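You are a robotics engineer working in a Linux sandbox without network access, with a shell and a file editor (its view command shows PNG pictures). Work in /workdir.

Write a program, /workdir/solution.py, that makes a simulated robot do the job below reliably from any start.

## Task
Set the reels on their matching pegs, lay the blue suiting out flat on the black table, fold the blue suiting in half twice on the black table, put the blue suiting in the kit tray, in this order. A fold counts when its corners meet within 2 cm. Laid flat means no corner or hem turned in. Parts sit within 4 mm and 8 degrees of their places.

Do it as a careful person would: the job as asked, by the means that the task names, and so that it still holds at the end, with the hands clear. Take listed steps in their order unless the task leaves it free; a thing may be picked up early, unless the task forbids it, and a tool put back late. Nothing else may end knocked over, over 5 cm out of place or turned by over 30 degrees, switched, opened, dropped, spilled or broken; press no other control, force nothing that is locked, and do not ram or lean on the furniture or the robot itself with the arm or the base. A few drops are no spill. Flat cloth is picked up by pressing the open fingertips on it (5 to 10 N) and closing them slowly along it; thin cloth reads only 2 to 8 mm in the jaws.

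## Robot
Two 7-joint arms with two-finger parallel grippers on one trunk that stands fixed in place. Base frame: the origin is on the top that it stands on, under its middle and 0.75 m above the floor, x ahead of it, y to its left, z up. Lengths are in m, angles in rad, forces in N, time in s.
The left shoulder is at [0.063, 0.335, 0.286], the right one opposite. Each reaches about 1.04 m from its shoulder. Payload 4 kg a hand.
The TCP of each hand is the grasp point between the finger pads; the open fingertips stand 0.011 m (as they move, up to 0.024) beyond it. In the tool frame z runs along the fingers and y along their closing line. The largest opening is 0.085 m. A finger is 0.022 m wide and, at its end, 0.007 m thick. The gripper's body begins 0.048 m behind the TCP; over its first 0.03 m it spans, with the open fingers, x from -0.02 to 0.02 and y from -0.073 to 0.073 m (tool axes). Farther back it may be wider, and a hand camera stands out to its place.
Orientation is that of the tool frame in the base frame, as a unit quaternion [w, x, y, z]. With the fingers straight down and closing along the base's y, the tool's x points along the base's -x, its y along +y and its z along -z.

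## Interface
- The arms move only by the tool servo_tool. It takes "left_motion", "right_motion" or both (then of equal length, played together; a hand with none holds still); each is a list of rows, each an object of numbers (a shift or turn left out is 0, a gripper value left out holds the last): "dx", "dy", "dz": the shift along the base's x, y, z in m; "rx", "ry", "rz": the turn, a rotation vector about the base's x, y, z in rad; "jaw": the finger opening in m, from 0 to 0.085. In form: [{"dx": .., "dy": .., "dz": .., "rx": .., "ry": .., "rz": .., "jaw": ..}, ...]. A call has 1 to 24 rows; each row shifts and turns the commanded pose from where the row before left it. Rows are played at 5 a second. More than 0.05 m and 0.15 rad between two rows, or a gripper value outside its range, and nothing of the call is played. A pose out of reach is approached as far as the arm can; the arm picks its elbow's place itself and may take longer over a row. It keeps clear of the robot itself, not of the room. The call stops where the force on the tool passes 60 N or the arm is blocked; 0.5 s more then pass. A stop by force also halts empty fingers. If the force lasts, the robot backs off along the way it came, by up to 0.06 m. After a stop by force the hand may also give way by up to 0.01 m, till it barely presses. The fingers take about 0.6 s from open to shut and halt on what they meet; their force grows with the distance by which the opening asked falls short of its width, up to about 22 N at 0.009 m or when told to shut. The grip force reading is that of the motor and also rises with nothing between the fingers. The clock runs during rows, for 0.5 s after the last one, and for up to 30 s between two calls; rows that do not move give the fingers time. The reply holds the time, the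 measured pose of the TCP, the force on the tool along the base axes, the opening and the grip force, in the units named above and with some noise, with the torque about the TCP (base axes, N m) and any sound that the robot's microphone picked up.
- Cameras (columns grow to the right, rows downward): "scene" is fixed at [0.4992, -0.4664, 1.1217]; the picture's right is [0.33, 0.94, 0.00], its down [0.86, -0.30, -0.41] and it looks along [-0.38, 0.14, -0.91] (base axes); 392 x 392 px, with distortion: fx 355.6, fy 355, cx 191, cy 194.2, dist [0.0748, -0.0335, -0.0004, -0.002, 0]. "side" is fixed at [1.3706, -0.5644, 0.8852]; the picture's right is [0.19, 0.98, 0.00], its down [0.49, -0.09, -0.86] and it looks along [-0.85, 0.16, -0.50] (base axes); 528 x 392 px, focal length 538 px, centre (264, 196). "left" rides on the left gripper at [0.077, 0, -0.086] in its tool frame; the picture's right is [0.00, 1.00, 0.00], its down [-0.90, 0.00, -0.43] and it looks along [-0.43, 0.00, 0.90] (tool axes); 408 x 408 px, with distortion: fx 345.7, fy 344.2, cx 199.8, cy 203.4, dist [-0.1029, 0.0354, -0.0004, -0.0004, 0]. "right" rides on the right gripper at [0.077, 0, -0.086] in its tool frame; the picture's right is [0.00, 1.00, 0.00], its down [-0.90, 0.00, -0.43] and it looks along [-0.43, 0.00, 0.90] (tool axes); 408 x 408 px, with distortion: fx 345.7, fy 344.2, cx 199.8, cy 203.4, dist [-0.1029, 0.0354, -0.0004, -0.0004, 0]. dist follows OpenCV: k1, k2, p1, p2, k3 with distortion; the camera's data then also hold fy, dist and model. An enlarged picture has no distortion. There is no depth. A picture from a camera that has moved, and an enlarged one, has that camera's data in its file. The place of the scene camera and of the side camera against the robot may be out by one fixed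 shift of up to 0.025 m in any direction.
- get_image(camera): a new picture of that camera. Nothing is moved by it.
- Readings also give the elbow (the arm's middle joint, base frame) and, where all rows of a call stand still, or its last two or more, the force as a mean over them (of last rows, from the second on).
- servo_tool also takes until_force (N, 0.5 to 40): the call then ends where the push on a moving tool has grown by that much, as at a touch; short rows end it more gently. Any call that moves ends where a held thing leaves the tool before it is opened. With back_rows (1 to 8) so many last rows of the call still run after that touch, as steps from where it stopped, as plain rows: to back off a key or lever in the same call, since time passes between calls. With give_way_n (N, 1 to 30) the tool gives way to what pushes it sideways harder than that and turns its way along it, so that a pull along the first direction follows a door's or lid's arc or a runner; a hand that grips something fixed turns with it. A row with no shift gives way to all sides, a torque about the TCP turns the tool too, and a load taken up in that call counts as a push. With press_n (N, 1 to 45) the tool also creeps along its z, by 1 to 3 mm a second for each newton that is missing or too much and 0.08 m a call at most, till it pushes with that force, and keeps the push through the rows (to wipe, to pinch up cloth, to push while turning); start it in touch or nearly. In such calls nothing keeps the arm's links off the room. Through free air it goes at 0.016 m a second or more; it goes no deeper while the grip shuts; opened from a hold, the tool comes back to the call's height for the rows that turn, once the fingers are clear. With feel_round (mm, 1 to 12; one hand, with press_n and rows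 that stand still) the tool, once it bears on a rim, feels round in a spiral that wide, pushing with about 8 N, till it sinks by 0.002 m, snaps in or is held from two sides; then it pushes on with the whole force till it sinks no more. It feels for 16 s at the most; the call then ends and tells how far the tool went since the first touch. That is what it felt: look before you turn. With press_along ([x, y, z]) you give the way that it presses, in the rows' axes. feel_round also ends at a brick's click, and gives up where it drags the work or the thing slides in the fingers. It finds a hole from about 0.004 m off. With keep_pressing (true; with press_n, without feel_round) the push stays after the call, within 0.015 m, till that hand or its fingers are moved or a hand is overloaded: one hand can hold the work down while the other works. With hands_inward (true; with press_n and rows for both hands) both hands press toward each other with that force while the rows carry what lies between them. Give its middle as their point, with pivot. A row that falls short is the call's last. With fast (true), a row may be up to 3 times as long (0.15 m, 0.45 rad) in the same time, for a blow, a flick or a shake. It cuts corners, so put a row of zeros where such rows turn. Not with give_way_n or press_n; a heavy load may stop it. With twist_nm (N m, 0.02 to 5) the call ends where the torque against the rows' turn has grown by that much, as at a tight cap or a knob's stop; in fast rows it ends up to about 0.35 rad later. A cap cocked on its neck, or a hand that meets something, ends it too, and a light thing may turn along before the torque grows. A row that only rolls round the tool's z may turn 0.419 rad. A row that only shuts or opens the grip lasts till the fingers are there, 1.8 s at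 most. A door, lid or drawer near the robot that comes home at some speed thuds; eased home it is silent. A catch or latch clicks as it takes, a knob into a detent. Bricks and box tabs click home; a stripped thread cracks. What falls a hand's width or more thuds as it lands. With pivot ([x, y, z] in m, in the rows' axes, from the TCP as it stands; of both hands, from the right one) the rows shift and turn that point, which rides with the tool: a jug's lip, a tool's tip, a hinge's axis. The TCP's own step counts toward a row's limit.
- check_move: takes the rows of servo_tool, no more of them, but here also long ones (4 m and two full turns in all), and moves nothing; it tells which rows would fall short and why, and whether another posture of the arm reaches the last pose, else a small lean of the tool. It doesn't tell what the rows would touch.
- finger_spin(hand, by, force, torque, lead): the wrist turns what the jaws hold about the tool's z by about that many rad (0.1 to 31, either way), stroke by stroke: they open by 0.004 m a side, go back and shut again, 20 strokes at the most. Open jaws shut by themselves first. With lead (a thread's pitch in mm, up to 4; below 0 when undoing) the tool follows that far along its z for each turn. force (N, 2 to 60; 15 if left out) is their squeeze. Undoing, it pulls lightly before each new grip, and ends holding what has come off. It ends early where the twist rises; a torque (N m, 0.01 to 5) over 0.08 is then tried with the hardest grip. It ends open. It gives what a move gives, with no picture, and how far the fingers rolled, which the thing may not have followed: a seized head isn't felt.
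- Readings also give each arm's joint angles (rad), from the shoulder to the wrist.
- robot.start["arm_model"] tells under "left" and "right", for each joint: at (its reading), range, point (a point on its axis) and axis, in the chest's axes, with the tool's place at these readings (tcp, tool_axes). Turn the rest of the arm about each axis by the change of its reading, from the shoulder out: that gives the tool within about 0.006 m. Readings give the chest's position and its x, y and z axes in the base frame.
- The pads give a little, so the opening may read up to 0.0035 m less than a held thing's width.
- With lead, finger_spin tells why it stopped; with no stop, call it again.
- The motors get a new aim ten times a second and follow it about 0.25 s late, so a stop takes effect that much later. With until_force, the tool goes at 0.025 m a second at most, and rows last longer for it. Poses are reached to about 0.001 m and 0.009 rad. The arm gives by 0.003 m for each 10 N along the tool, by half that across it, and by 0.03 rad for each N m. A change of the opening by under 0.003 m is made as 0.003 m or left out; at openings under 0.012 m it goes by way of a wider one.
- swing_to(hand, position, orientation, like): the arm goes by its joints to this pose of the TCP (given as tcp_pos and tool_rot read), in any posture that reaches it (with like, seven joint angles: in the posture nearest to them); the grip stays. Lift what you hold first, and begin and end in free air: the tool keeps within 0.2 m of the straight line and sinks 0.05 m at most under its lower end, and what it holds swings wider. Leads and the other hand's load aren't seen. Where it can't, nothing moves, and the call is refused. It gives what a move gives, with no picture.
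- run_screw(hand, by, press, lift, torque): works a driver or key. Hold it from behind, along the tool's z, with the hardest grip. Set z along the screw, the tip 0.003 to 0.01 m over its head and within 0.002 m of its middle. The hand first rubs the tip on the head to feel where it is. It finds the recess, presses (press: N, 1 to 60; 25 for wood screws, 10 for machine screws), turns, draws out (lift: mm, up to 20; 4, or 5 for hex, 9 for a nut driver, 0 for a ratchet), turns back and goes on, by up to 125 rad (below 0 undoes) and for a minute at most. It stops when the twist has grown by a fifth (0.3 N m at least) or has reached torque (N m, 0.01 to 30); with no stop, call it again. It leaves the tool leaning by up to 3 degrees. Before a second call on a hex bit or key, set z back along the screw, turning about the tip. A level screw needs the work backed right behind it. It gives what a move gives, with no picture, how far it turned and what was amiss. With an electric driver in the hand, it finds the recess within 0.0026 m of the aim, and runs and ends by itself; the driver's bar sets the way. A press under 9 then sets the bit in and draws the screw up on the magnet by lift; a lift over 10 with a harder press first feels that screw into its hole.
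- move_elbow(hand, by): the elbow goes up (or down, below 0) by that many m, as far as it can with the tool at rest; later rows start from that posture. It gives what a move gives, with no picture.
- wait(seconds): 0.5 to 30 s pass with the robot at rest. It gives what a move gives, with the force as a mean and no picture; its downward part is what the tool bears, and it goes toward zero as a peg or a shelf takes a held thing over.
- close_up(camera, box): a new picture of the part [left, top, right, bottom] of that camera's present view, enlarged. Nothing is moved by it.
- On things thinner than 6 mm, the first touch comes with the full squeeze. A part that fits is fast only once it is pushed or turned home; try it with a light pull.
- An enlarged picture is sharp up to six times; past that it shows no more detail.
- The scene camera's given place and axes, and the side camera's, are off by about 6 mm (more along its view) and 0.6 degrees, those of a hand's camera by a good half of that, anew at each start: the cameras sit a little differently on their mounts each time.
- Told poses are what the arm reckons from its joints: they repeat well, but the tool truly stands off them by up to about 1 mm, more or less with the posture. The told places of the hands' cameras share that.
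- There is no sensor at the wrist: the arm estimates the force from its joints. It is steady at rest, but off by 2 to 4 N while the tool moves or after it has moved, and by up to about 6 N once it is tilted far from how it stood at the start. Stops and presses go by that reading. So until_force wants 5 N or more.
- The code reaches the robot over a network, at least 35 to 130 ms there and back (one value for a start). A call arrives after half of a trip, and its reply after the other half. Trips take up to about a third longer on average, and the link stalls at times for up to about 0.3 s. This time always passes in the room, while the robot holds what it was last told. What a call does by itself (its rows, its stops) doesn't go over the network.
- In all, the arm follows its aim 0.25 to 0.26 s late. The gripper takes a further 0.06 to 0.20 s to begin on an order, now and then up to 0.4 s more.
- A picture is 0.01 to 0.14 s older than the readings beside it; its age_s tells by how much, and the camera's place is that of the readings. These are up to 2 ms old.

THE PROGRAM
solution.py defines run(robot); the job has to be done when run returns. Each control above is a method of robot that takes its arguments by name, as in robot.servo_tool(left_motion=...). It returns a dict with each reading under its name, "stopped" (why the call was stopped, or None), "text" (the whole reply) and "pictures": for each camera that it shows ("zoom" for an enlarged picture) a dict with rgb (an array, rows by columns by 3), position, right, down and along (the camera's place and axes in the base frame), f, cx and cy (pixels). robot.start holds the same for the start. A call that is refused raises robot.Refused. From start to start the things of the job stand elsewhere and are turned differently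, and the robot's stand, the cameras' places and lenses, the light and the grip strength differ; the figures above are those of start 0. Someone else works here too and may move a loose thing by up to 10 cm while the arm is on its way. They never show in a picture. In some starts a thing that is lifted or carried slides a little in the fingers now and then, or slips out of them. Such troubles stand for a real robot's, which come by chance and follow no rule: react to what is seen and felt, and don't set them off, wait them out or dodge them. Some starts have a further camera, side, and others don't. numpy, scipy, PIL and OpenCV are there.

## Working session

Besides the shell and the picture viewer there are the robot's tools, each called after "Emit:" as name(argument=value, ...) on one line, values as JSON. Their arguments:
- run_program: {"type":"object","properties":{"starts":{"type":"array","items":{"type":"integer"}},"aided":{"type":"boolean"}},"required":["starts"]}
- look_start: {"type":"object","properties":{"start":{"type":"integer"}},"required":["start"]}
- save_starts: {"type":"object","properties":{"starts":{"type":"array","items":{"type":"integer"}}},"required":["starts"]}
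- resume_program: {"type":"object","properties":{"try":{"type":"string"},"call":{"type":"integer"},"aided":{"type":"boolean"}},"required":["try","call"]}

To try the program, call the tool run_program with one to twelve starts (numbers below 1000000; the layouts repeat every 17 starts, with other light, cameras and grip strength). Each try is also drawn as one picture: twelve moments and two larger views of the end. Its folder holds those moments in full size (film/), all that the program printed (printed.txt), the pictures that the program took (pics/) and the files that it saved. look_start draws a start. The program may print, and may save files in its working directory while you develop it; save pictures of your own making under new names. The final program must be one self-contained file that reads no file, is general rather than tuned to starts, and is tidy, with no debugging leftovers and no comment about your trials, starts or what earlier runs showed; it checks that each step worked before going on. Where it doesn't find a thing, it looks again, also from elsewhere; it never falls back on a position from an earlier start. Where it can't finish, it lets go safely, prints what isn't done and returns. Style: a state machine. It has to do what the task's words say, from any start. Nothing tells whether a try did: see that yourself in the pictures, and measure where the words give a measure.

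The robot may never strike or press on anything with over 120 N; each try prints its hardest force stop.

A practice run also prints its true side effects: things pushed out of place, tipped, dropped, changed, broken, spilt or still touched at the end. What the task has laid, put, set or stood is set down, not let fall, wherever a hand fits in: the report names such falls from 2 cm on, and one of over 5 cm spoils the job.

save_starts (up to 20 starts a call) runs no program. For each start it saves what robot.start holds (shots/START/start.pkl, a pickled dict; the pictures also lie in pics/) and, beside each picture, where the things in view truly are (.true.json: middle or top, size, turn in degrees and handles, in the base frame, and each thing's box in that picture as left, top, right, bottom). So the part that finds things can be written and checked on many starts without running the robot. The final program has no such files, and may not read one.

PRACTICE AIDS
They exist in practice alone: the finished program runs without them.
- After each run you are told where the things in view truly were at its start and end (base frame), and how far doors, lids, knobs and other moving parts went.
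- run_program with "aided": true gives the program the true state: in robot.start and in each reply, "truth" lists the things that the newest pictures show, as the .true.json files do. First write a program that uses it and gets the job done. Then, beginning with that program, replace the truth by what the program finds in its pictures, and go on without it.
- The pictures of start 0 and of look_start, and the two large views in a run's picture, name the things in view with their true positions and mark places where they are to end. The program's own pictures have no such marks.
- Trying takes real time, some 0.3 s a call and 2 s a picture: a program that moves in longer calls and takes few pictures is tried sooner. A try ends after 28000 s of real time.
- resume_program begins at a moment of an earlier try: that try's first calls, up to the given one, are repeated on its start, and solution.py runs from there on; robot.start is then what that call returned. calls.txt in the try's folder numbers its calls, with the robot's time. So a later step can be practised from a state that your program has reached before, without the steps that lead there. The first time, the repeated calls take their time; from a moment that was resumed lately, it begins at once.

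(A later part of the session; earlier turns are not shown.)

```bash
cd /workdir && cat src/50_tray_vision.py src/60_reels.py
```

```text
# ---------------------------------------------------------------- seeing the tray, its pegs and the reels

TRAY_SIZE = np.array([0.29, 0.23])  # toward the row of pegs, and along it
TRAY_RIM, TRAY_FLOOR, BED_SIZE = 0.022, 0.005, 0.22
PEG_ROW, PEG_PITCH, PEG_COUNT = 0.111, 0.055, 4  # the row lies that far from the tray's middle
DISC_RADIUS = 0.024  # the coloured disc under each peg
REEL_RADIUS, REEL_HEIGHT, BORE_RADIUS = 0.0175, 0.052, 0.0035
REEL_TOP = TRAY_FLOOR + REEL_HEIGHT


def shades(rgb):
    return np.log(np.asarray(rgb, np.float32) + 10)


def tint(rgb):
    """Colour without brightness."""
    s = shades(rgb)
    return np.stack([s[..., 0] - s[..., 1], s[..., 2] - s[..., 1]], -1)


def brightened(picture):
    rgb = np.asarray(picture["rgb"], np.float32)
    return {**picture, "rgb": rgb * np.clip(210 / (np.percentile(rgb, 98) + 1), 1, 3)}


class Tray:
    """The tray's middle, and the way from there to its row of pegs."""

    def __init__(self, centre, angle):
        self.centre, self.out = np.asarray(centre, float), heading(angle)
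        self.along = left_of(self.out)

    def place(self, out, along):
        return self.centre + np.multiply.outer(out, self.out) + np.multiply.outer(along, self.along)

    def local(self, points):
        return (np.asarray(points) - self.centre) @ np.array([self.out, self.along]).T

    def floor_at(self, point):
        return TRAY_FLOOR if (np.abs(self.local(point)) < TRAY_SIZE / 2).all() else 0.0

    def room(self, points):
        """How far points lie from the walls and the reels, be it in the free compartment or outside."""
        local = self.local(points)
        return np.maximum((np.abs(local) - TRAY_SIZE / 2).max(-1), BED_SIZE / 2 - np.abs(local - self.local(self.bed)).max(-1))

    @property
    def bed(self):
        """The middle of the compartment that is free for the cloth."""
        return self.place(-0.03, 0.0)

    @property
    def pegs(self):
        return self.place(PEG_ROW, (np.arange(PEG_COUNT) - (PEG_COUNT - 1) / 2) * PEG_PITCH)

    def fitted(self, numbers, points):
        """The tray moved so that the pegs of these numbers stand at these points."""
        old, new = self.pegs[numbers] @ [1, 1j], np.asarray(points) @ [1, 1j]
        turn = np.exp(1j * np.angle(np.vdot(old - old.mean(), new - new.mean()) + 1e-12))
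        centre = new.mean() + (self.centre @ [1, 1j] - old.mean()) * turn
        return Tray([centre.real, centre.imag], bearing(self.out) + np.angle(turn))


def find_tray(picture, near, size, out=None):
    """Looks for the tray's light rim on the dark table. Its coloured end is the one with the pegs, unless that end is known."""
    view = TopView(picture, near, size, TRAY_RIM, 0.003)
    light = np.where(view.seen, shades(view.rgb).mean(-1), np.median(shades(view.rgb)[view.seen]))
    warm = np.where(view.seen, np.clip(tint(view.rgb) @ [1, -1], -0.2, 0.6), 0)
    woody = (np.minimum(light, np.percentile(light, 85)) + warm).astype(np.float32)
    x, y = np.mgrid[-68:69, -68:69] * view.step
    best = (0.45, None, None)
    for angle in np.arange(0, math.pi, deg(2)):
        c, s = heading(angle)
        beyond = np.maximum(np.abs(c * x + s * y) - TRAY_SIZE[0] / 2, np.abs(c * y - s * x) - TRAY_SIZE[1] / 2)
        kernel = np.clip(-beyond / view.step, -1, 1) * (np.abs(beyond) < 0.007)
        kernel = np.where(kernel > 0, kernel / kernel[kernel > 0].sum(), -kernel / kernel[kernel < 0].sum())
        score = cv2.filter2D(woody, -1, kernel.astype(np.float32), borderType=cv2.BORDER_REPLICATE)
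        if score.max() > best[0]:
            best = (score.max(), view.points(np.unravel_index(score.argmax(), score.shape)), angle)
    if best[1] is None:
        return None
    trays = [on_discs(picture, Tray(best[1], best[2] + turn)) for turn in (0, math.pi)]
    return max(trays, key=lambda t: np.ptp(disc_tints(picture, t), axis=0).sum() if out is None else t.out @ out)


def on_discs(picture, tray):
    """The tray shifted so that the rims of its four discs lie where the picture shows edges."""
    view = TopView(picture, tray.pegs.mean(0), 0.26, TRAY_FLOOR)
    change = np.array(np.gradient(blur(shades(view.rgb), 1.0), axis=(0, 1)))
    change -= 0.7 * change.mean(-1, keepdims=True)  # shadows count for less
    rays, shifts = spokes(40), np.moveaxis(np.mgrid[-12:13, -12:13], 0, -1).reshape(-1, 2) * 0.001
    rims = shifts[:, None, None] + tray.pegs[:, None] + DISC_RADIUS * rays
    outward = [sum(view.sample(change[axis, ..., k] * view.seen, rims) * rays[:, axis] for axis in (0, 1)) for k in range(3)]
    votes = np.sqrt(np.linalg.norm(outward, axis=0)).sum((1, 2))
    return Tray(tray.centre + shifts[votes.argmax()], bearing(tray.out))


def colours_at(picture, points):
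    """The colours that a picture shows at points; nan outside of it."""
    u, v = np.moveaxis(project(picture, points), -1, 0)
    rgb = np.asarray(picture["rgb"], np.float32)
    return np.stack([ndimage.map_coordinates(rgb[..., k], [v, u], order=1, cval=np.nan) for k in range(3)], -1)


def lifted(points, z):
    return np.concatenate([points, np.broadcast_to(z, points.shape[:-1])[..., None]], -1)


def spokes(count):
    return np.array([heading(a) for a in np.arange(count) * 2 * math.pi / count])


def disc_tints(picture, tray):
    """The discs' colours, taken near their rims, which stay in sight around a reel."""
    ring = tray.pegs[:, None] + (DISC_RADIUS - 0.003) * spokes(32)
    return np.ma.masked_invalid(tint(colours_at(picture, lifted(ring, TRAY_FLOOR)))).mean(1).filled(0.0)


def fit_circle(picture, centre, radius, z, slack):
    """The centre of a level circle within slack of a guess, or None if too little of its rim shows."""
    rays, step = spokes(72), 0.0002
    ticks = np.arange(-slack, slack + step / 2, step)
    shifts = np.stack(np.meshgrid(ticks, ticks), -1).reshape(-1, 2)
    for reach in (slack, 0.001):
        offsets = np.arange(-reach - 0.0016, reach + 0.0017, step)
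        profile = shades(colours_at(picture, lifted(centre + rays[:, None] * (radius + offsets)[:, None], z)))
        change = np.nan_to_num(ndimage.gaussian_filter(profile, (0.7, 2, 0), order=(0, 1, 0), mode=("wrap", "nearest", "nearest")))
        edge = np.linalg.norm(change - 0.7 * change.mean(-1, keepdims=True), axis=-1)  # shadows count for less
        if reach == slack:
            cells = (shifts @ rays.T - offsets[0]) / step
            votes = ndimage.map_coordinates(np.sqrt(edge), [np.broadcast_to(np.arange(len(rays)), cells.shape), cells], order=1)
            centre = centre + shifts[votes.sum(1).argmax()]
    off = offsets[4:-4][edge[:, 4:-4].argmax(1)]
    on_rim = (np.abs(off - np.median(off)) < 0.0008) & (np.abs(off) < 0.0015)
    model = np.c_[rays, np.ones(len(rays))]
    for _ in range(3):
        if on_rim.mean() < 0.4:
            return None
        fit = np.linalg.lstsq(model[on_rim], off[on_rim], rcond=None)[0]
        on_rim = np.abs(off - model @ fit) < 0.0006
    return centre + fit[:2]


def find_reels(picture, near, size, z=REEL_TOP, shaded=False):
    """The centres of standing reels: light round tops with a dark bore. A top in the hand's shade is dull and patchy."""
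    contrast = 0.2 if shaded else 0.45
    view = TopView(picture, near, size, z)
    light = blur(shades(view.rgb).mean(-1), 0.8)
    face = np.min([ndimage.shift(light, r / view.step * ray, order=1, mode="nearest") for r in (0.0065, 0.009) for ray in spokes(10)], axis=0)
    score = blur(face - light, 0.8) * view.seen
    patch = np.moveaxis(np.mgrid[-22:23, -22:23], 0, -1) * 0.00025
    radii = (BORE_RADIUS - 0.0015, BORE_RADIUS + 0.0017, REEL_RADIUS - 0.006, REEL_RADIUS - 0.0018, REEL_RADIUS + 0.0018)
    reels = []
    for peak in np.argwhere((score == ndimage.maximum_filter(score, 15)) & (score > contrast / 2)):
        centre, high, low = view.points(peak), face[tuple(peak)], light[tuple(peak)]
        for _ in range(2):
            shade = shades(colours_at(picture, lifted(centre + patch, z))).mean(-1)
            dark = np.nan_to_num(ramp(shade, 0.8 * high + 0.2 * low, 0.5 * (high + low))) * (np.linalg.norm(patch, axis=-1) < 0.0055)
            centre = centre + np.tensordot(dark, patch, 2) / (dark.sum() + 1e-6)
        bore, lip, top, rim, beyond = (shades(colours_at(picture, lifted(centre + r * spokes(24), z))) for r in radii)
        edge, unevenness = (np.percentile(np.nan_to_num(np.linalg.norm(rim - other, axis=1)), share) for other, share in ((beyond, 70), (top, 50)))
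        size = math.sqrt(dark.sum() / math.pi) * 0.00025
        if np.percentile((lip - bore).mean(1), 10) > contrast and (shaded or edge > max(0.25, 4 * unevenness)) and abs(size - BORE_RADIUS) < 0.001:
            reels.append(centre)
    return reels


def thread_tints(picture, reel, reels):
    """Colour samples of the thread, from that part of a reel's side that the camera sees."""
    eye = np.asarray(picture["position"])
    turns = bearing(eye[:2] - reel) + np.linspace(-0.7, 0.7, 9)
    side = np.array([[*(reel + (REEL_RADIUS - 0.002) * heading(a)), z] for a in turns for z in np.linspace(0.014, 0.048, 12)])
    on_top = eye[:2] + (side[:, :2] - eye[:2]) * (REEL_TOP - eye[2]) / (side[:, 2:] - eye[2])
    clear = np.all([np.linalg.norm(on_top - c, axis=1) > REEL_RADIUS + 0.003 for c in reels], axis=0)
    tints = tint(colours_at(picture, side[clear]))
    return tints[np.isfinite(tints).all(1)]


def fit_mount(sightings):
    """How a hand's camera sits on its mount, so that all its sightings of a thing agree.

    Takes, for each thing, a list of (picture, point at which it shows the thing)."""
    groups = [[(p, project(p, point), point[2]) for p, point in seen] for seen in sightings if len(seen) > 1]

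    def misfit(mount):
        places = [np.array([on_level(remounted(p, mount), uv, z) for p, uv, z in group]) for group in groups]
        apart = np.concatenate([(p - p.mean(0)).ravel() / 0.0004 for p in places])
        return np.r_[apart / (1 + apart ** 2) ** 0.25, mount[:3] / 0.003, mount[3:] / deg(0.4)]

    return least_squares(lambda milli: misfit(milli / 1000), np.zeros(6), diff_step=1e-3).x / 1000 if groups else np.zeros(6)


class TraySurvey:
    """What several pictures of one hand's camera tell: its mount, the tray and the standing reels."""

    def __init__(self, pictures, near, end_known):
        trays = [find_tray(p, near.centre, 0.6, near.out if end_known else None) for p in pictures]

        def alike(a, b):
            return a and b and np.linalg.norm(a.centre - b.centre) < 0.025 and a.out @ b.out > 0.9

        self.tray = max(trays, key=lambda a: sum(bool(alike(a, b)) for b in trays))
        trays = [t if alike(t, self.tray) else None for t in trays]
        if sum(t is not None for t in trays) < 2:
            raise Trouble("the tray isn't where it was")
        discs, reels = [[] for _ in range(PEG_COUNT)], []
        for picture, tray in zip(pictures, trays):
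            for k, peg in enumerate(tray.pegs if tray else []):
                centre = fit_circle(picture, peg, DISC_RADIUS, TRAY_FLOOR, 0.005)
                discs[k] += [] if centre is None else [(picture, np.r_[centre, TRAY_FLOOR])]
            for centre in find_reels(picture, self.tray.centre, 0.56):
                known = [r for r in reels if np.linalg.norm(r[0][1][:2] - centre) < 0.02]
                reels += [] if known else [[]]
                (known or reels)[-1].append((picture, self.at_true_height(picture, centre)))
        reels = sorted((r for r in reels if len(r) > 1), key=len, reverse=True)[:PEG_COUNT]
        self.mount = fit_mount(reels + discs)
        self.reels = [self.place(r) for r in reels]
        pegs = {k: self.place(d) for k, d in enumerate(discs) if len(d) > 1}
        pegs.update({k: r for k, p in enumerate(self.tray.pegs) for r in self.reels if np.linalg.norm(r - p) < 0.014})
        if len(pegs) < 2:
            raise Trouble("the pegs don't show")
        self.tray = self.tray.fitted(list(pegs), list(pegs.values()))
        self.pictures = [remounted(p, self.mount) for p in pictures]
        self.disc_tints = disc_tints(self.pictures[0], self.tray)
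        self.threads = [np.concatenate([thread_tints(p, r, self.reels) for p in self.pictures]) for r in self.reels]

    def at_true_height(self, picture, centre):
        z = self.tray.floor_at(centre) + REEL_HEIGHT
        return np.r_[on_level(picture, project(picture, [*centre, REEL_TOP]), z), z]

    def place(self, sightings):
        return np.median([on_level(remounted(p, self.mount), project(p, point), point[2]) for p, point in sightings], axis=0)

    def match(self, discs):
        """{peg number: place of the reel of its colour}. Thread is duller than the paint."""
        wanted = 0.4 * np.median(discs, axis=0) + 0.6 * discs
        cost = np.zeros((len(self.reels), PEG_COUNT))
        for k, (reel, thread) in enumerate(zip(self.reels, self.threads)):
            cost[k] = ((np.median(thread, axis=0) - wanted) ** 2).sum(1) if len(thread) >= 15 else 0.0
            cost[k] -= 0.05 * (np.linalg.norm(self.tray.pegs - reel, axis=1) < 0.006)
        return {int(peg): self.reels[k] for k, peg in zip(*linear_sum_assignment(cost))}


# ---------------------------------------------------------------- the reels

REEL_GRIP = REEL_HEIGHT + 0.002  # the TCP stands this high over the foot of a reel that it holds
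PEG_TIP = 0.04
REEL_HOLDS = [(180, 0), (210, 0), (210, -10), (240, -12), (150, 0), (210, -18), (120, 0), (90, 0)]  # yaw and tilt, degrees


def clearance(way, things):
    """How near a broken line comes to any of some places."""
    line = np.concatenate([np.linspace(a[:2], b[:2], 30) for a, b in zip(way, way[1:])])
    return min((np.linalg.norm(line - t, axis=1).min() for t in things), default=1.0)


class ReelStates:
    """The left hand sets the reels on their pegs."""

    def locate_tray(self):
        rig = self.rig
        scene = rig.picture("scene")
        tray = find_tray(scene, [0.15, 0.0], 1.0) if self.lately("locate_tray") == 1 else None
        for y in (0.0, -0.15, 0.15):
            if tray is None:
                rig.travel({"left": rig.camera_pose([0.22, y], 0.55, deg(20))}, height=0.2, strict=False)
                tray = find_tray(rig.picture("left"), [0.22, y], 0.7)
        if tray is None:
            raise Trouble("the tray doesn't show")
        self.tray = tray
        return self.survey_tray

    def survey_tray(self):
        """Looks at the tray from three sides, which also tells how the camera sits on the hand."""
        rig, pictures = self.rig, []
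        self.fallback = self.locate_tray
        yaws = sorted(map(deg, (30, 120, 210)), key=lambda yaw: abs(yaw - rig.pose("left")[3]))
        for yaw, z in zip(yaws, (0.31, 0.27, 0.23)):
            rig.travel({"left": pose(self.tray.centre, z, yaw, 0.22)}, height=0.14, jaw=0.085, strict=False)
            pictures.append(rig.picture("left"))
        self.survey = survey = TraySurvey(pictures, self.tray.centre)
        rig.mount["left"] = rig.mount["left"] + survey.mount
        self.discs = survey.disc_tints if self.discs is None else self.discs
        self.tray, self.reels = survey.tray, survey.match(self.discs)
        self.fallback, self.reels_set = self.survey_tray, len(self.reels) == PEG_COUNT and not self.loose_reels()
        if len(self.reels) < PEG_COUNT:
            return self.stand_reel_up
        return self.after_reels if self.reels_set else self.take_reel

    def loose_reels(self):
        return [k for k, place in self.reels.items() if np.linalg.norm(place - self.tray.pegs[k]) > 0.004]

    def carry_way(self, k):
        """Where reel k goes: in at its peg from the side of the open floor, or aside if that peg is taken."""
        others = [place for j, place in self.reels.items() if j != k]
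        peg = self.tray.pegs[k]
        way = [self.reels[k], peg - 0.045 * self.tray.out, peg]
        if clearance([peg, peg], others) < 0.03:
            way = [self.reels[k], self.free_spot(others)]
        return way, clearance(way, others) > 2 * REEL_RADIUS + 0.005

    def free_spot(self, others):
        spots = [self.tray.place(a, b) for a in (-0.03, 0.02, -0.08) for b in (0.0, -0.055, 0.055)]
        return max(spots, key=lambda s: min(clearance([s, s], others), 0.09))

    def take_reel(self):
        rig = self.rig
        k = max(self.loose_reels(), key=lambda k: (len(self.carry_way(k)[0]), self.carry_way(k)[1], self.tray.local(self.reels[k])[0]))
        way, low = self.carry_way(k)
        floor = self.tray.floor_at(way[0])
        others = [place for j, place in self.reels.items() if j != k] + list(self.tray.pegs)
        for yaw, tilt in np.radians(REEL_HOLDS):
            fingers = [way[0] + 0.03 * left_of(heading(yaw)) * side for side in (-1, 1)]
            poses = [pose(way[0], z, yaw, tilt) for z in (0.13, floor + REEL_GRIP)] + [pose(way[-1], z, yaw, tilt) for z in (0.12, REEL_GRIP)]
            if min(clearance([f, f], [o for o in others if np.linalg.norm(o - way[0]) > 0.02]) for f in fingers) > 0.024 and rig.reaches({"left": poses}, 0.05):
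                break
        else:
            raise Trouble("no hold reaches both the reel and its peg")
        rig.travel({"left": poses[0]}, height=0.13, jaw=0.052)
        seen = find_reels(rig.picture("left"), way[0], 0.06, floor + REEL_HEIGHT)
        if not seen or np.linalg.norm(seen[0] - way[0]) > 0.005:
            raise Trouble("the reel isn't where it was")
        self.reels[k] = seen[0]
        grip = pose(seen[0], floor + REEL_GRIP, yaw, tilt)
        rig.move({"left": [grip + [0, 0, 0.035, 0, 0, 0]]})
        if rig.move({"left": [grip]}, until_force=10):
            raise Trouble("the fingers met something on the way down to the reel")
        rig.trim("left", grip)
        rig.play({"left": [{"jaw": 0.04}, {"jaw": 0.02}]})
        if abs(rig.gap("left") - 2 * REEL_RADIUS) > 0.006:
            raise Trouble("the jaws didn't shut on the reel")
        at = rig.pose("left")
        foot = np.r_[seen[0], floor] - at[:3]
        foot[:2] -= (foot[:2] @ left_of(heading(yaw))) * left_of(heading(yaw))  # the jaws centre it
        self.held = (k, grip, tool_axes(at).T @ foot, low)
        return self.set_reel

    def set_reel(self):
        rig = self.rig
        k, grip, foot, low = self.held
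        way = self.carry_way(k)[0]

        def with_foot_at(xy, z, turned):
            return np.r_[np.r_[xy, z] - tool_axes(turned) @ foot, turned[3:]]

        height = (PEG_TIP if low else REEL_TOP) + 0.008
        rig.move({"left": [with_foot_at(p, height, grip) for p in way]}, step=0.025)
        picture = rig.picture("left")
        at = rig.pose("left")
        top = at[:3] + tool_axes(at) @ foot + [0, 0, REEL_HEIGHT]
        seen = [s for s in find_reels(picture, top, 0.05, top[2], shaded=True) if np.linalg.norm(s - top[:2]) < 0.0045]
        if not seen and self.lately("put_reel_back") < 3:
            raise Trouble("the reel has slid in the fingers")
        aim, across = way[-1], left_of(heading(at[3]))
        disc = fit_circle(picture, aim, DISC_RADIUS, TRAY_FLOOR, 0.003)
        say('in hand', k, [r3((s - top[:2]) * 1000, 1) for s in seen], 'disc', None if disc is None else r3((disc - way[-1]) * 1000, 1), 'gap', rig.gap('left'), 't', rig.now['time'])
        if seen and disc is not None:
            aim = (aim + disc) / 2 + across * (((disc - aim) / 2 - seen[0] + top[:2]) @ across)
        rig.trim("left", with_foot_at(aim, height, at))
        seat = with_foot_at(aim, TRAY_FLOOR + 0.001, at)
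        rig.move({"left": [seat]}, step=0.01, until_force=6)
        if rig.pose("left")[2] - seat[2] > 0.015:
            rig.shift(["left"], [0, 0, 0.002])
            rig.play({"left": [{}]}, press_n=8, press_along=[0, 0, -1], feel_round=5)
            say('  felt', rig.now['text'][:300])
            rig.move({"left": [np.r_[rig.pose("left")[:2], seat[2:]]]}, step=0.01, until_force=8)
        if rig.pose("left")[2] - seat[2] > 0.015:
            raise Trouble("the reel didn't go onto its peg")
        self.leave_reel()
        self.reels[k] = way[-1]
        return self.take_reel if self.loose_reels() else self.survey_tray

    def leave_reel(self):
        self.rig.play({"left": [{"jaw": 0.044}, {"dz": 0.03}, {"dz": 0.04}]})
        self.held = None

    def put_reel_back(self):
        rig, grip = self.rig, self.held[1]
        self.history.append("put_reel_back")
        if rig.gap("left") > 0.028:
            rig.travel({"left": grip + [0, 0, 0.035, 0, 0, 0]}, height=0.13, step=0.025, strict=False)
            rig.move({"left": [grip]}, step=0.01, until_force=6, strict=False)
        self.leave_reel()

    def stand_reel_up(self):
        raise Trouble("a reel is missing")
```

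```bash
cd /workdir && cat src/70_flat.py
```

```text
# ---------------------------------------------------------------- laying the cloth flat

SIDE = 0.297  # of the square cloth
PINCH = 0.044  # the opening with which cloth is pinched up
LOOK_HEIGHT = 0.52
LOOKOUTS = [(0.18, -0.70), (0.05, -0.82), (0.24, -0.5), (0.24, -0.1), (0.24, 0.12), (-0.15, -0.7)]
LEFT_WAIT = pose((0.40, -0.27), 0.2, deg(85), deg(35))
LEFT_PARK = pose((0.36, 0.3), 0.24, deg(120))
TRAY_SIDE = -0.42  # left of this y, the arms work over the tray
LEFT_LINE = -0.485  # the y along which the left hand lays the cloth
REARWARD = np.array([-1.0, 0.0])


class Table:
    """The front edge and the right end of the table, as far as they have been seen."""

    def __init__(self):
        self.fronts, self.ends = [], []
        self.felt = None  # where a fingertip met the front edge
        self.sight_error = np.zeros(3)  # by how much pictures from above place that edge wrongly

    def note(self, view, covered):
        valid = ndimage.binary_erosion(view.seen if covered is None else view.seen & ~grown(covered, 4), iterations=3)
        for found, edge in ((self.fronts, table_edge(view, valid, 0, 0.3, 0.46)), (self.ends, table_edge(view, valid, 1, -1.1, -0.82))):
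            found += [] if edge is None else [edge]

    @property
    def edge(self):
        if not self.fronts:
            raise Trouble("the table's edge doesn't show")
        return self.felt or np.median(self.fronts)

    @property
    def front(self):
        """As far as the table is sure to reach."""
        return self.edge - 0.006

    def margin(self, points):
        """How far inside the edges points lie."""
        end = np.median(self.ends) + 0.006 if self.ends else -np.inf
        return np.minimum(self.front - points[..., 0], points[..., 1] - end)


def pinch_spot(cloth, table, tip, yaw):
    """The place nearest to a tip at which both open fingertips stand on the cloth, or None."""
    ticks = np.arange(-0.07, 0.071, 0.002)
    spots = tip + np.stack(np.meshgrid(ticks, ticks), -1).reshape(-1, 2)
    feet = spots + np.array([[(PINCH / 2 + 0.003) * a * left_of(heading(yaw)) + 0.013 * b * heading(yaw)] for a in (-1, 1) for b in (-1, 1)])
    off_cloth = np.maximum(0.005 - cloth.inset(feet), 0).mean(0)
    cost = np.linalg.norm(spots - tip, axis=1) + 6 * off_cloth + (table.margin(feet).min(0) < 0.006)
    return spots[cost.argmin()] if cost.min() < 0.075 else None


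def lead_spot(cloth, table, way):
    """Where two open fingers stand on the cloth, just inside the middle of the side that faces a way."""
    ahead, aside = (ticks.ravel() for ticks in np.meshgrid(*[np.arange(-0.2, 0.2, 0.002)] * 2))
    spots = cloth.centre + np.outer(ahead, way) + np.outer(aside, left_of(way))
    inset = np.min([cloth.inset(spots + side * left_of(way)) for side in (-0.035, 0.035)], axis=0)
    unfit = (inset < 0.004) | (table.margin(spots) < 0.06)
    if unfit.all():
        raise Trouble("too little of the suiting lies on the table")
    return spots[np.argmin(2 * np.abs(aside) - ahead + 10 * np.maximum(0.023 - inset, 0) + 9 * unfit)]


class Pair:
    """Two tips of the outline by which the hands could spread the cloth, and how much they promise."""

    def __init__(self, cloth, table, i, j):
        self.tips = cloth.outline[[i, j]]
        self.span = np.linalg.norm(self.tips[0] - self.tips[1])
        self.yaw = bearing(self.tips[0] - self.tips[1])
        arc = min(cloth.arc(i, j), cloth.arc(j, i), key=len)
        line = cloth.outline[arc]
        free = table.margin(line) > 0.004
        self.hem = max(np.maximum(way * cloth.hem[arc] * free, 0).mean() for way in (-1, 1))
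        self.corners = cloth.corner[[i, j]] * (table.margin(self.tips) > -0.012)
        bulge = np.abs((line - self.tips[0]) @ left_of(heading(self.yaw))).max()
        hem_length = min(self.hem * len(arc) * SPACING, SIDE) * ramp(bulge, 0.09, 0.03)
        one_hem = cloth.hem[arc[:22]].sum() * cloth.hem[arc[-22:]].sum() > 0  # both ends lie the same way to the stripes
        neighbours = one_hem * ramp(self.corners.min(), 0.25, 0.6)
        self.cornered = neighbours > 0.4
        self.whole = neighbours > 0.7 and self.hem > 0.75 and abs(self.span - SIDE) < 0.03
        self.facing = unit(self.tips.mean(0) - cloth.centre)
        self.score = (hem_length + 0.05 * self.corners.sum() + 0.25 * neighbours + 0.1 * self.whole + 0.5 * min(self.span, SIDE)
                      - 0.5 * bulge - 4 * max(self.span - SIDE - 0.02, 0))


class FlatStates:
    """Both hands spread the cloth, again and again by the best pair of tips, till it lies flat."""

    def view_cloth(self, spot, size=0.52, yaw=0.0):
        """The cloth as the right hand's camera sees it from over a spot, or None."""
        rig = self.rig
        eye = np.array([min(spot[0], 0.25), spot[1]])
        rig.station("right", rig.camera_pose(eye, LOOK_HEIGHT, yaw), 0.2, 0.085)
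        picture = rig.close_up("right", [*spot, 0.0], size)
        view = TopView({**picture, "position": picture["position"] - self.table.sight_error}, spot, size + 0.06)
        mask = cloth_mask(view)
        self.table.note(view, mask)
        return None if mask is None else Cloth(view, mask)

    def stand_by(self, place):
        rig = self.rig
        if np.linalg.norm((rig.pose("left") - place)[:3]) > 0.01:
            rig.station("left", place, 0.15, PINCH)

    def see_cloth(self, size=0.5):
        """The whole cloth, looked for where it was last and then all over the table."""
        for spot in [self.cloth_at] + LOOKOUTS:
            for _ in range(3):
                if spot[1] > TRAY_SIDE:
                    self.stand_by(LEFT_PARK)
                elif self.rig.pose("right")[1] < TRAY_SIDE:
                    self.stand_by(LEFT_WAIT)
                cloth = self.view_cloth(spot, size, deg(130) if spot[1] > TRAY_SIDE else 0.0)
                size = 0.56
                if cloth is None:
                    break
                self.cloth_at = spot = cloth.centre
                if not cloth.cut_off:
                    note('cloth', cloth=cloth)
                    return cloth
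        raise Trouble("the suiting doesn't show")

    def base_clearance(self, spot, yaw):
        """How far from the right arm's base a hand passes that leans from a spot toward yaw."""
        return (self.rig.base["right"] - spot) @ left_of(heading(yaw))

    def left_leans(self, spot, wanted):
        """(yaw, tilt), the best first, with which the left hand gets to a spot past the right arm's base.

        The less it leans, the better it pinches."""
        rig, leans = self.rig, []
        for tilt in np.radians([22, 30, 38, 46]):
            for yaw in np.radians(np.arange(50, 131, 8)):
                wrist = np.r_[spot, 0.03] - HAND_LENGTH * tool_axes(pose(spot, 0, yaw, tilt))[:, 2]
                if np.linalg.norm(wrist - rig.shoulder["left"]) < ARM_LENGTH - 0.005 and self.base_clearance(spot, yaw) > 0.112:
                    leans.append((yaw, tilt))
        return sorted(leans, key=lambda lean: abs(lean[0] - wanted) + 1.5 * lean[1])

    def holds_for(self, cloth, pair):
        """{hand: pose} for pinching a pair of tips, or None if the hands don't get there."""
        right = pinch_spot(cloth, self.table, pair.tips[1], pair.yaw)
        near = pinch_spot(cloth, self.table, pair.tips[0], deg(90))
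        if right is None or near is None or not deg(15) < pair.yaw < deg(165):
            return None
        right = self.rig.right_pose([right], pair.yaw)
        if self.rig.wrist_room([right[:2]], *right[3:5]) < WRIST_ROOM:
            return None
        for yaw, tilt in self.left_leans(near, pair.yaw)[:6]:
            left = pinch_spot(cloth, self.table, pair.tips[0], yaw)
            apart = 0.0 if left is None else np.linalg.norm(left - right[:2])
            if apart > 0.06:
                holds = {"left": pose(left, 0.025, yaw, tilt), "right": np.r_[right[:4], min(right[4], -deg(25) * ramp(apart, 0.13, 0.07)), 0]}
                if self.rig.reaches({h: [p + UP, p] for h, p in holds.items()}, PINCH):
                    return holds
        return None

    def last_handling(self):
        return next((state for state in reversed(self.history) if state in ("pull_open", "spread", "swivel")), None)

    def stalls(self):
        """For how many spreads the cloth hasn't come any further open."""
        best = stalls = 0
        for share in self.shares.values():
            best, stalls = (share, 0) if share > best + 0.025 else (best, stalls + 1)
        return stalls

    def ranked_pairs(self, cloth):
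        pairs = [Pair(cloth, self.table, i, j) for i in cloth.tips for j in cloth.tips if i != j]
        pairs = [p for p in pairs if p.span > (0.06 if p.cornered else 0.14)]
        stalls, fault = self.stalls(), min(rim_of(cloth.quad()), key=lambda point: cloth.inset([point])[0])
        lasting = cloth.area > 0.82 * SIDE ** 2 and (stalls > 2 or self.pair and self.pair.whole)
        for pair in pairs:
            if self.last_handling() == "swivel":
                pair.score, pair.whole = pair.score - 0.4 * pair.facing[0], pair.whole and self.pair.whole
            elif lasting and clearance(pair.tips, [fault]) < 0.05:  # a fault that hanging leaves has to be stretched out
                pair.score, pair.whole = pair.score + 0.5, False
            pair.score -= 0.1 * stalls * max(pair.facing[0], 0)  # the front hem is the one that was just held
        return sorted(pairs, key=lambda p: -p.score)

    def rear_hem(self, cloth):
        """Spread by its rear hem the cloth turns over, so what was tucked under comes to lie on top."""
        corners = squared_up(cloth.quad())[[3, 0]]
        pair = Pair(cloth, self.table, *(np.linalg.norm(cloth.outline - corner, axis=1).argmin() for corner in corners))
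        pair.span, pair.score = np.linalg.norm(corners[0] - corners[1]), 2.0
        pair.whole = pair.span > SIDE - 0.012
        return pair

    def worth_smoothing(self, cloth, dent):
        """A first stroke is always tried, and more of them as long as they help."""
        depth = -cloth.inset([dent])[0]
        before = [old for place, old in self.smoothed if np.linalg.norm(cloth.centre + place - dent) < 0.04]
        return self.last_handling() != "swivel" and depth < 0.05 and len(before) < 3 and depth < min(before, default=1.0) - 0.003

    def judge_spread(self):
        """Looks at the cloth and chooses what brings it nearer to lying flat."""
        self.fallback, self.done = self.judge_spread, 0
        self.cloth = cloth = self.see_cloth()
        share, on_bare_table = cloth.area / SIDE ** 2, cloth.centre[1] < TRAY_SIDE
        if share > 0.55 and cloth.outline[:, 0].min() > 0.045 and self.needs_drawing_in(cloth, -0.003):
            return self.draw_in
        self.shares.setdefault(self.lately("spread"), share)
        corners = squared_up(cloth.quad())
        sides, outside = sides_of(corners), shape_faults(cloth, corners)[1]
        ease = 0.0005 * min(self.stalls(), 4)  # the pinches leave small creases, which spreading only moves about
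        square = share > 0.88 and sides.min() > 0.275 and sides.max() < 0.325 and outside < 0.014
        dents = cloth.dents(0.0105 + ease) if square else []
        flat = square and not dents and share > 0.94 and sides.min() > 0.281 and outside < 0.009 + ease
        say('  quad', r3(sides), r3(outside), 'dents', [(r3(d, 2), r3(-cloth.inset([d])[0])) for d in dents], 'area', r3(share), 'margin', r3(self.table.margin(cloth.outline).min()), square)
        if flat and self.table.margin(cloth.outline).min() > -0.006 and abs(bearing(corners[2] - corners[1]) - deg(90)) < deg(18):
            self.done = 1
            if corners[2, 1] > LEFT_LINE + 0.005: say('  FLAT')
            return self.gauge_camera if corners[2, 1] > LEFT_LINE + 0.005 else self.moving_aside(LEFT_LINE + 0.025 - corners[2, 1])
        self.dent = next((dent for dent in dents if self.worth_smoothing(cloth, dent)), None)
        if self.dent is not None:
            return self.smooth
        if not on_bare_table or self.last_handling() != "pull_open" and (share < 0.38 or self.stalls() > 5 or len(self.shares) > 10):
            return self.pull_open
        if share > 0.55 and cloth.outline[:, 1].max() < LEFT_LINE - 0.025 and self.lately("move_aside", 2) == 0:
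            return self.moving_aside(LEFT_LINE - cloth.outline[:, 1].max())
        return self.choose_pair([self.rear_hem(cloth)] * bool(dents) + self.ranked_pairs(cloth)[:20])

    def choose_pair(self, pairs):
        """Takes the best pair that the hands reach, unless a much better one can be brought within reach."""
        pairs = [pair for pair in pairs if pair.score > 0.03]
        can_swivel = self.cloth.area > 0.55 * SIDE ** 2 and self.last_handling() == "spread" and pairs and pairs[0].score > 0.5
        for pair in pairs:
            if can_swivel and pair.score < pairs[0].score - 0.14:
                break
            self.pair, self.holds = pair, self.holds_for(self.cloth, pair)
            if self.holds:
                say('  pair', 'score', r3(pair.score), 'hem', r3(pair.hem, 2), r3(pair.corners, 1), pair.whole, 'best', r3(pairs[0].score), 'facing', r3(pair.facing, 1), 'stalls', self.stalls(), 'left', r3(self.holds['left'][:2]), r3(np.degrees(self.holds['left'][3:5]), 0))
                note('holds', holds=self.holds)
                return self.spread
        if can_swivel:
            self.pair = pairs[0]
            return self.swivel
        return self.pull_open

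    def smooth(self):
        """One fingertip holds the cloth while the other strokes out over a corner or hem that is turned up.

        The hand has to stand upright for that, which it can't near its arm's base."""
        rig, cloth, dent = self.rig, self.cloth, self.dent
        depth = -cloth.inset([dent])[0]
        out = unit(dent - cloth.outline[np.linalg.norm(cloth.outline - dent, axis=1) < depth + 0.02].mean(0) + 0.01 * unit(dent - cloth.centre))
        stroke = np.clip(2 * depth + 0.008, depth + 0.028, 0.084)
        spot = dent - stroke * out
        room = min(rig.room_to_left(place, WRIST_ROOM) for place in (spot, (spot + dent) / 2))
        if room < 0 and self.lately("move_aside", 3) == 0:
            return self.moving_aside(room - 0.012)
        self.smoothed.append((dent - cloth.centre, depth))
        yaw = nearest_turn(bearing(out) + math.pi / 2, rig.easy_yaw("right", spot), math.pi)
        hold = pose(spot, 0, yaw, 0.0, deg(3) * np.sign(left_of(heading(yaw)) @ out))  # the stroking finger just clears the table
        say('  smooth', r3(dent), r3(depth), r3(out, 2), r3(np.degrees(hold[3:]), 0))
        rig.pin({"right": hold})
        jaws = np.linspace(0, stroke, math.ceil(stroke / 0.004) + 1)
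        rows = [{**dict(zip(("dx", "dy"), (out * (b - a) / 2).tolist())), "dz": finger_reach(b) - finger_reach(a), "jaw": b} for a, b in zip(jaws.tolist(), jaws[1:].tolist())]
        rig.play({"right": rows}, press_n=PIN_FORCE, press_along=[0, 0, -1])
        rig.rise(["right"], 0.08)
        return self.judge_spread

    def swivel(self):
        """Turns the cloth on the table till the chosen pair lies at the rear, where both hands reach it."""
        rig, centre = self.rig, self.cloth.centre
        turn = nearest_turn(math.pi - bearing(self.pair.facing), 0.0)
        self.cloth_at = np.array([self.table.edge - 0.18, LEFT_LINE - SIDE / 2])
        say('  swivel', r3(np.degrees(turn), 0))
        rig.pin({"right": pose(centre, 0, rig.easy_yaw("right", centre) - turn / 2)}, 0.085)
        rig.slide({"right": self.cloth_at - centre}, turn)
        rig.rise(["right"], 0.08)
        return self.judge_spread

    def lone_hold(self, cloth, way):
        """(pose, turn) with which the right hand takes the best tip in reach and makes it lead along a way."""
        rig = self.rig
        tips = sorted(cloth.tips, key=lambda i: -cloth.corner[i] - 3 * np.linalg.norm(cloth.outline[i] - cloth.centre))
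        middle = cloth.view.points(np.unravel_index(cloth.depth.argmax(), cloth.depth.shape))
        for tip in [*cloth.outline[tips], middle, *cloth.outline[::20]]:
            near = cloth.outline[np.linalg.norm(cloth.outline - tip, axis=1) < 0.05]
            outward = bearing(tip - near.mean(0)) if len(near) else bearing(way)
            turn = nearest_turn(bearing(way) - outward, 0.0)
            yaw = nearest_turn(outward + math.pi / 2, rig.easy_yaw("right", tip) - 0.35 * turn, math.pi)
            spot = pinch_spot(cloth, self.table, tip, yaw)
            if spot is not None and self.tray.room(spot) > 0.04:
                hold = pose(spot, 0.025, yaw)
                if rig.reaches({"right": rig.route("right", hold, 0.1)}, PINCH):
                    return hold, np.clip(yaw + turn, deg(-10), deg(250)) - yaw
        raise Trouble("no part of the suiting is in reach")

    def pull_open(self):
        """The right hand lifts the best corner and draws it to where the left hand can join in."""
        rig, cloth = self.rig, self.cloth
        self.fallback, self.done, self.shares, self.smoothed, self.pair = self.judge_spread, 0, {}, [], None
        start, end = np.array([0.06, -0.84]), np.array([self.table.front - 0.075, LEFT_LINE + 0.035])
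        hold, turn = self.lone_hold(cloth, end - start)
        spot, yaw = hold[:2], hold[3]
        note('holds', holds={'right': hold})
        gaps = rig.pinch({"right": hold}, PINCH, self.tray.floor_at(spot))
        say('  pull', gaps)
        lift = [pose((spot + cloth.centre) / 2, 0.12, yaw)]
        if cloth.centre[1] > TRAY_SIDE:
            lift = rig.route("right", pose((0.3, -0.56), 0.46, yaw + turn), 0.46)
        rig.move({"right": lift + [pose(start, 0.22, yaw + turn)]}, step=0.04, strict=False)
        rig.move({"right": [pose(start + 0.9 * (end - start), 0.05, yaw + turn), pose(end, 0.033, yaw + turn)]}, step=0.03, strict=False)
        rig.let_go(["right"], 0.012 * unit(end - start))
        self.cloth_at = end + 0.4 * (start - end)
        return self.judge_spread

    def spread(self):
        """Lifts the cloth by two tips, draws it taut and lays it toward the table's front edge.

        Held corners would curl under on the table, so they are let go just at the edge."""
        rig, pair, self.smoothed = self.rig, self.pair, []
        gaps = rig.pinch(self.holds, PINCH)
        span = np.linalg.norm(self.holds["left"][:2] - self.holds["right"][:2])
        whole = pair.whole and max(gaps) < 0.0028

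        def way(*stations):
            return {"left": [pose((x, LEFT_LINE), z, np.interp(x, [0.13, 0.28], [deg(60), deg(88)]), deg(45)) for x, z in stations],
                    "right": [pose((x, LEFT_LINE - span), z, deg(90)) for x, z in stations]}

        span = span + SIDE - 0.009 - pair.span if whole else max(span - 0.005, 0.13)
        rig.move(way((0.2, 0.2), (0.17, 0.33)), step=0.035, strict=False)
        for _ in range(0 if whole else 3):
            taut = rig.shift(["right"], [0, -0.072, 0], rows=24, until_force=5)
            span = rig.pose("left")[1] - rig.pose("right")[1] - 0.008 * taut
            if taut or span > SIDE:
                break
        say('  spread', r3(gaps, 4), 'span', r3(span), whole, 't', rig.now['time'])
        rig.move(way((0.13, 0.33), (0.13, 0.3)), step=0.02, strict=False)
        reach = self.table.front + 0.018 + 0.03  # x + z stays the same, so the cloth is neither dragged nor pleated
        rig.move(way((0.13, 0.285), (0.145, reach - 0.145), (0.28, reach - 0.28), (reach - 0.03, 0.03)), step=0.02)
        rig.let_go(["right"], (0.0, 0.0))
        self.cloth_at = np.array([0.24, LEFT_LINE - SIDE / 2 + 0.02])
        return self.draw_back

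    def draw_back(self):
        """The right hand pins the cloth before the left lets go, so it can't slide off, and draws it back."""
        rig = self.rig
        cloth = self.view_cloth(self.cloth_at)
        if cloth is not None: note('cloth', cloth=cloth)
        if cloth is None:
            raise Trouble("too little of the suiting lies on the table")
        rear = lead_spot(cloth, self.table, REARWARD)[0]
        corners = [i for i in cloth.tips if cloth.corner[i] > 0.5 and cloth.outline[i, 0] < rear + 0.02]
        if len(corners) == 2 and np.ptp(cloth.outline[corners, 1]) > SIDE - 0.02:
            by = np.array([self.table.front - 0.01 - SIDE, LEFT_LINE + 0.015]) - cloth.outline[corners].max(0)
        else:
            by = REARWARD * max(cloth.outline[:, 0].min() + SIDE + 0.012 * (cloth.area > 0.5 * SIDE ** 2) - self.table.front, 0.03)
        by = self.pin_lead(cloth, REARWARD, by)
        say('  back', r3(by))
        rig.shift(HANDS, [0.035, 0, 0], rows=3)
        rig.let_go(["left"], (0.0, 0.0))
        rig.slide({"right": by - [0.035, 0]})
        rig.rise(["right"], 0.08)
        self.cloth_at = cloth.centre + by
        return self.judge_spread

    def pin_lead(self, cloth, way, by):
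        """Pins the side of the cloth that faces a way, to be drawn by a shift. Tells that shift, bent to pass the arm's base."""
        spot = lead_spot(cloth, self.table, way)
        by = by + [0.0, min(self.rig.room_to_left(spot + by, 0.19), 0.0)]
        self.rig.pin({"right": self.rig.right_pose([spot, spot + by], nearest_turn(bearing(way), deg(45), math.pi))}, 0.07)
        return by

    def drag(self, by):
        by = self.pin_lead(self.cloth, unit(by), by)
        self.rig.slide({"right": by})
        self.rig.rise(["right"], 0.08)
        self.cloth_at = self.cloth.centre + by
        return self.fallback

    def needs_drawing_in(self, cloth, overhang):
        return cloth.outline[:, 0].max() > self.table.edge + overhang and self.lately("draw_in", 7) < 2

    def draw_in(self):
        """Draws cloth that stands over the table's edge back onto the table."""
        over = self.cloth.outline[:, 0].max() - self.table.edge
        say('  draw in', r3(over))
        return self.drag(REARWARD * (0.016 + over + 0.5 * max(over, 0)))  # what droops looks shorter than it is

    def moving_aside(self, leftward):
        self.leftward = leftward
        return self.move_aside

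    def move_aside(self):
        """Draws the cloth along the table's edge, to where a hand can work on it."""
        say('  aside by', r3(self.leftward))
        return self.drag(np.array([0.0, self.leftward]))
```

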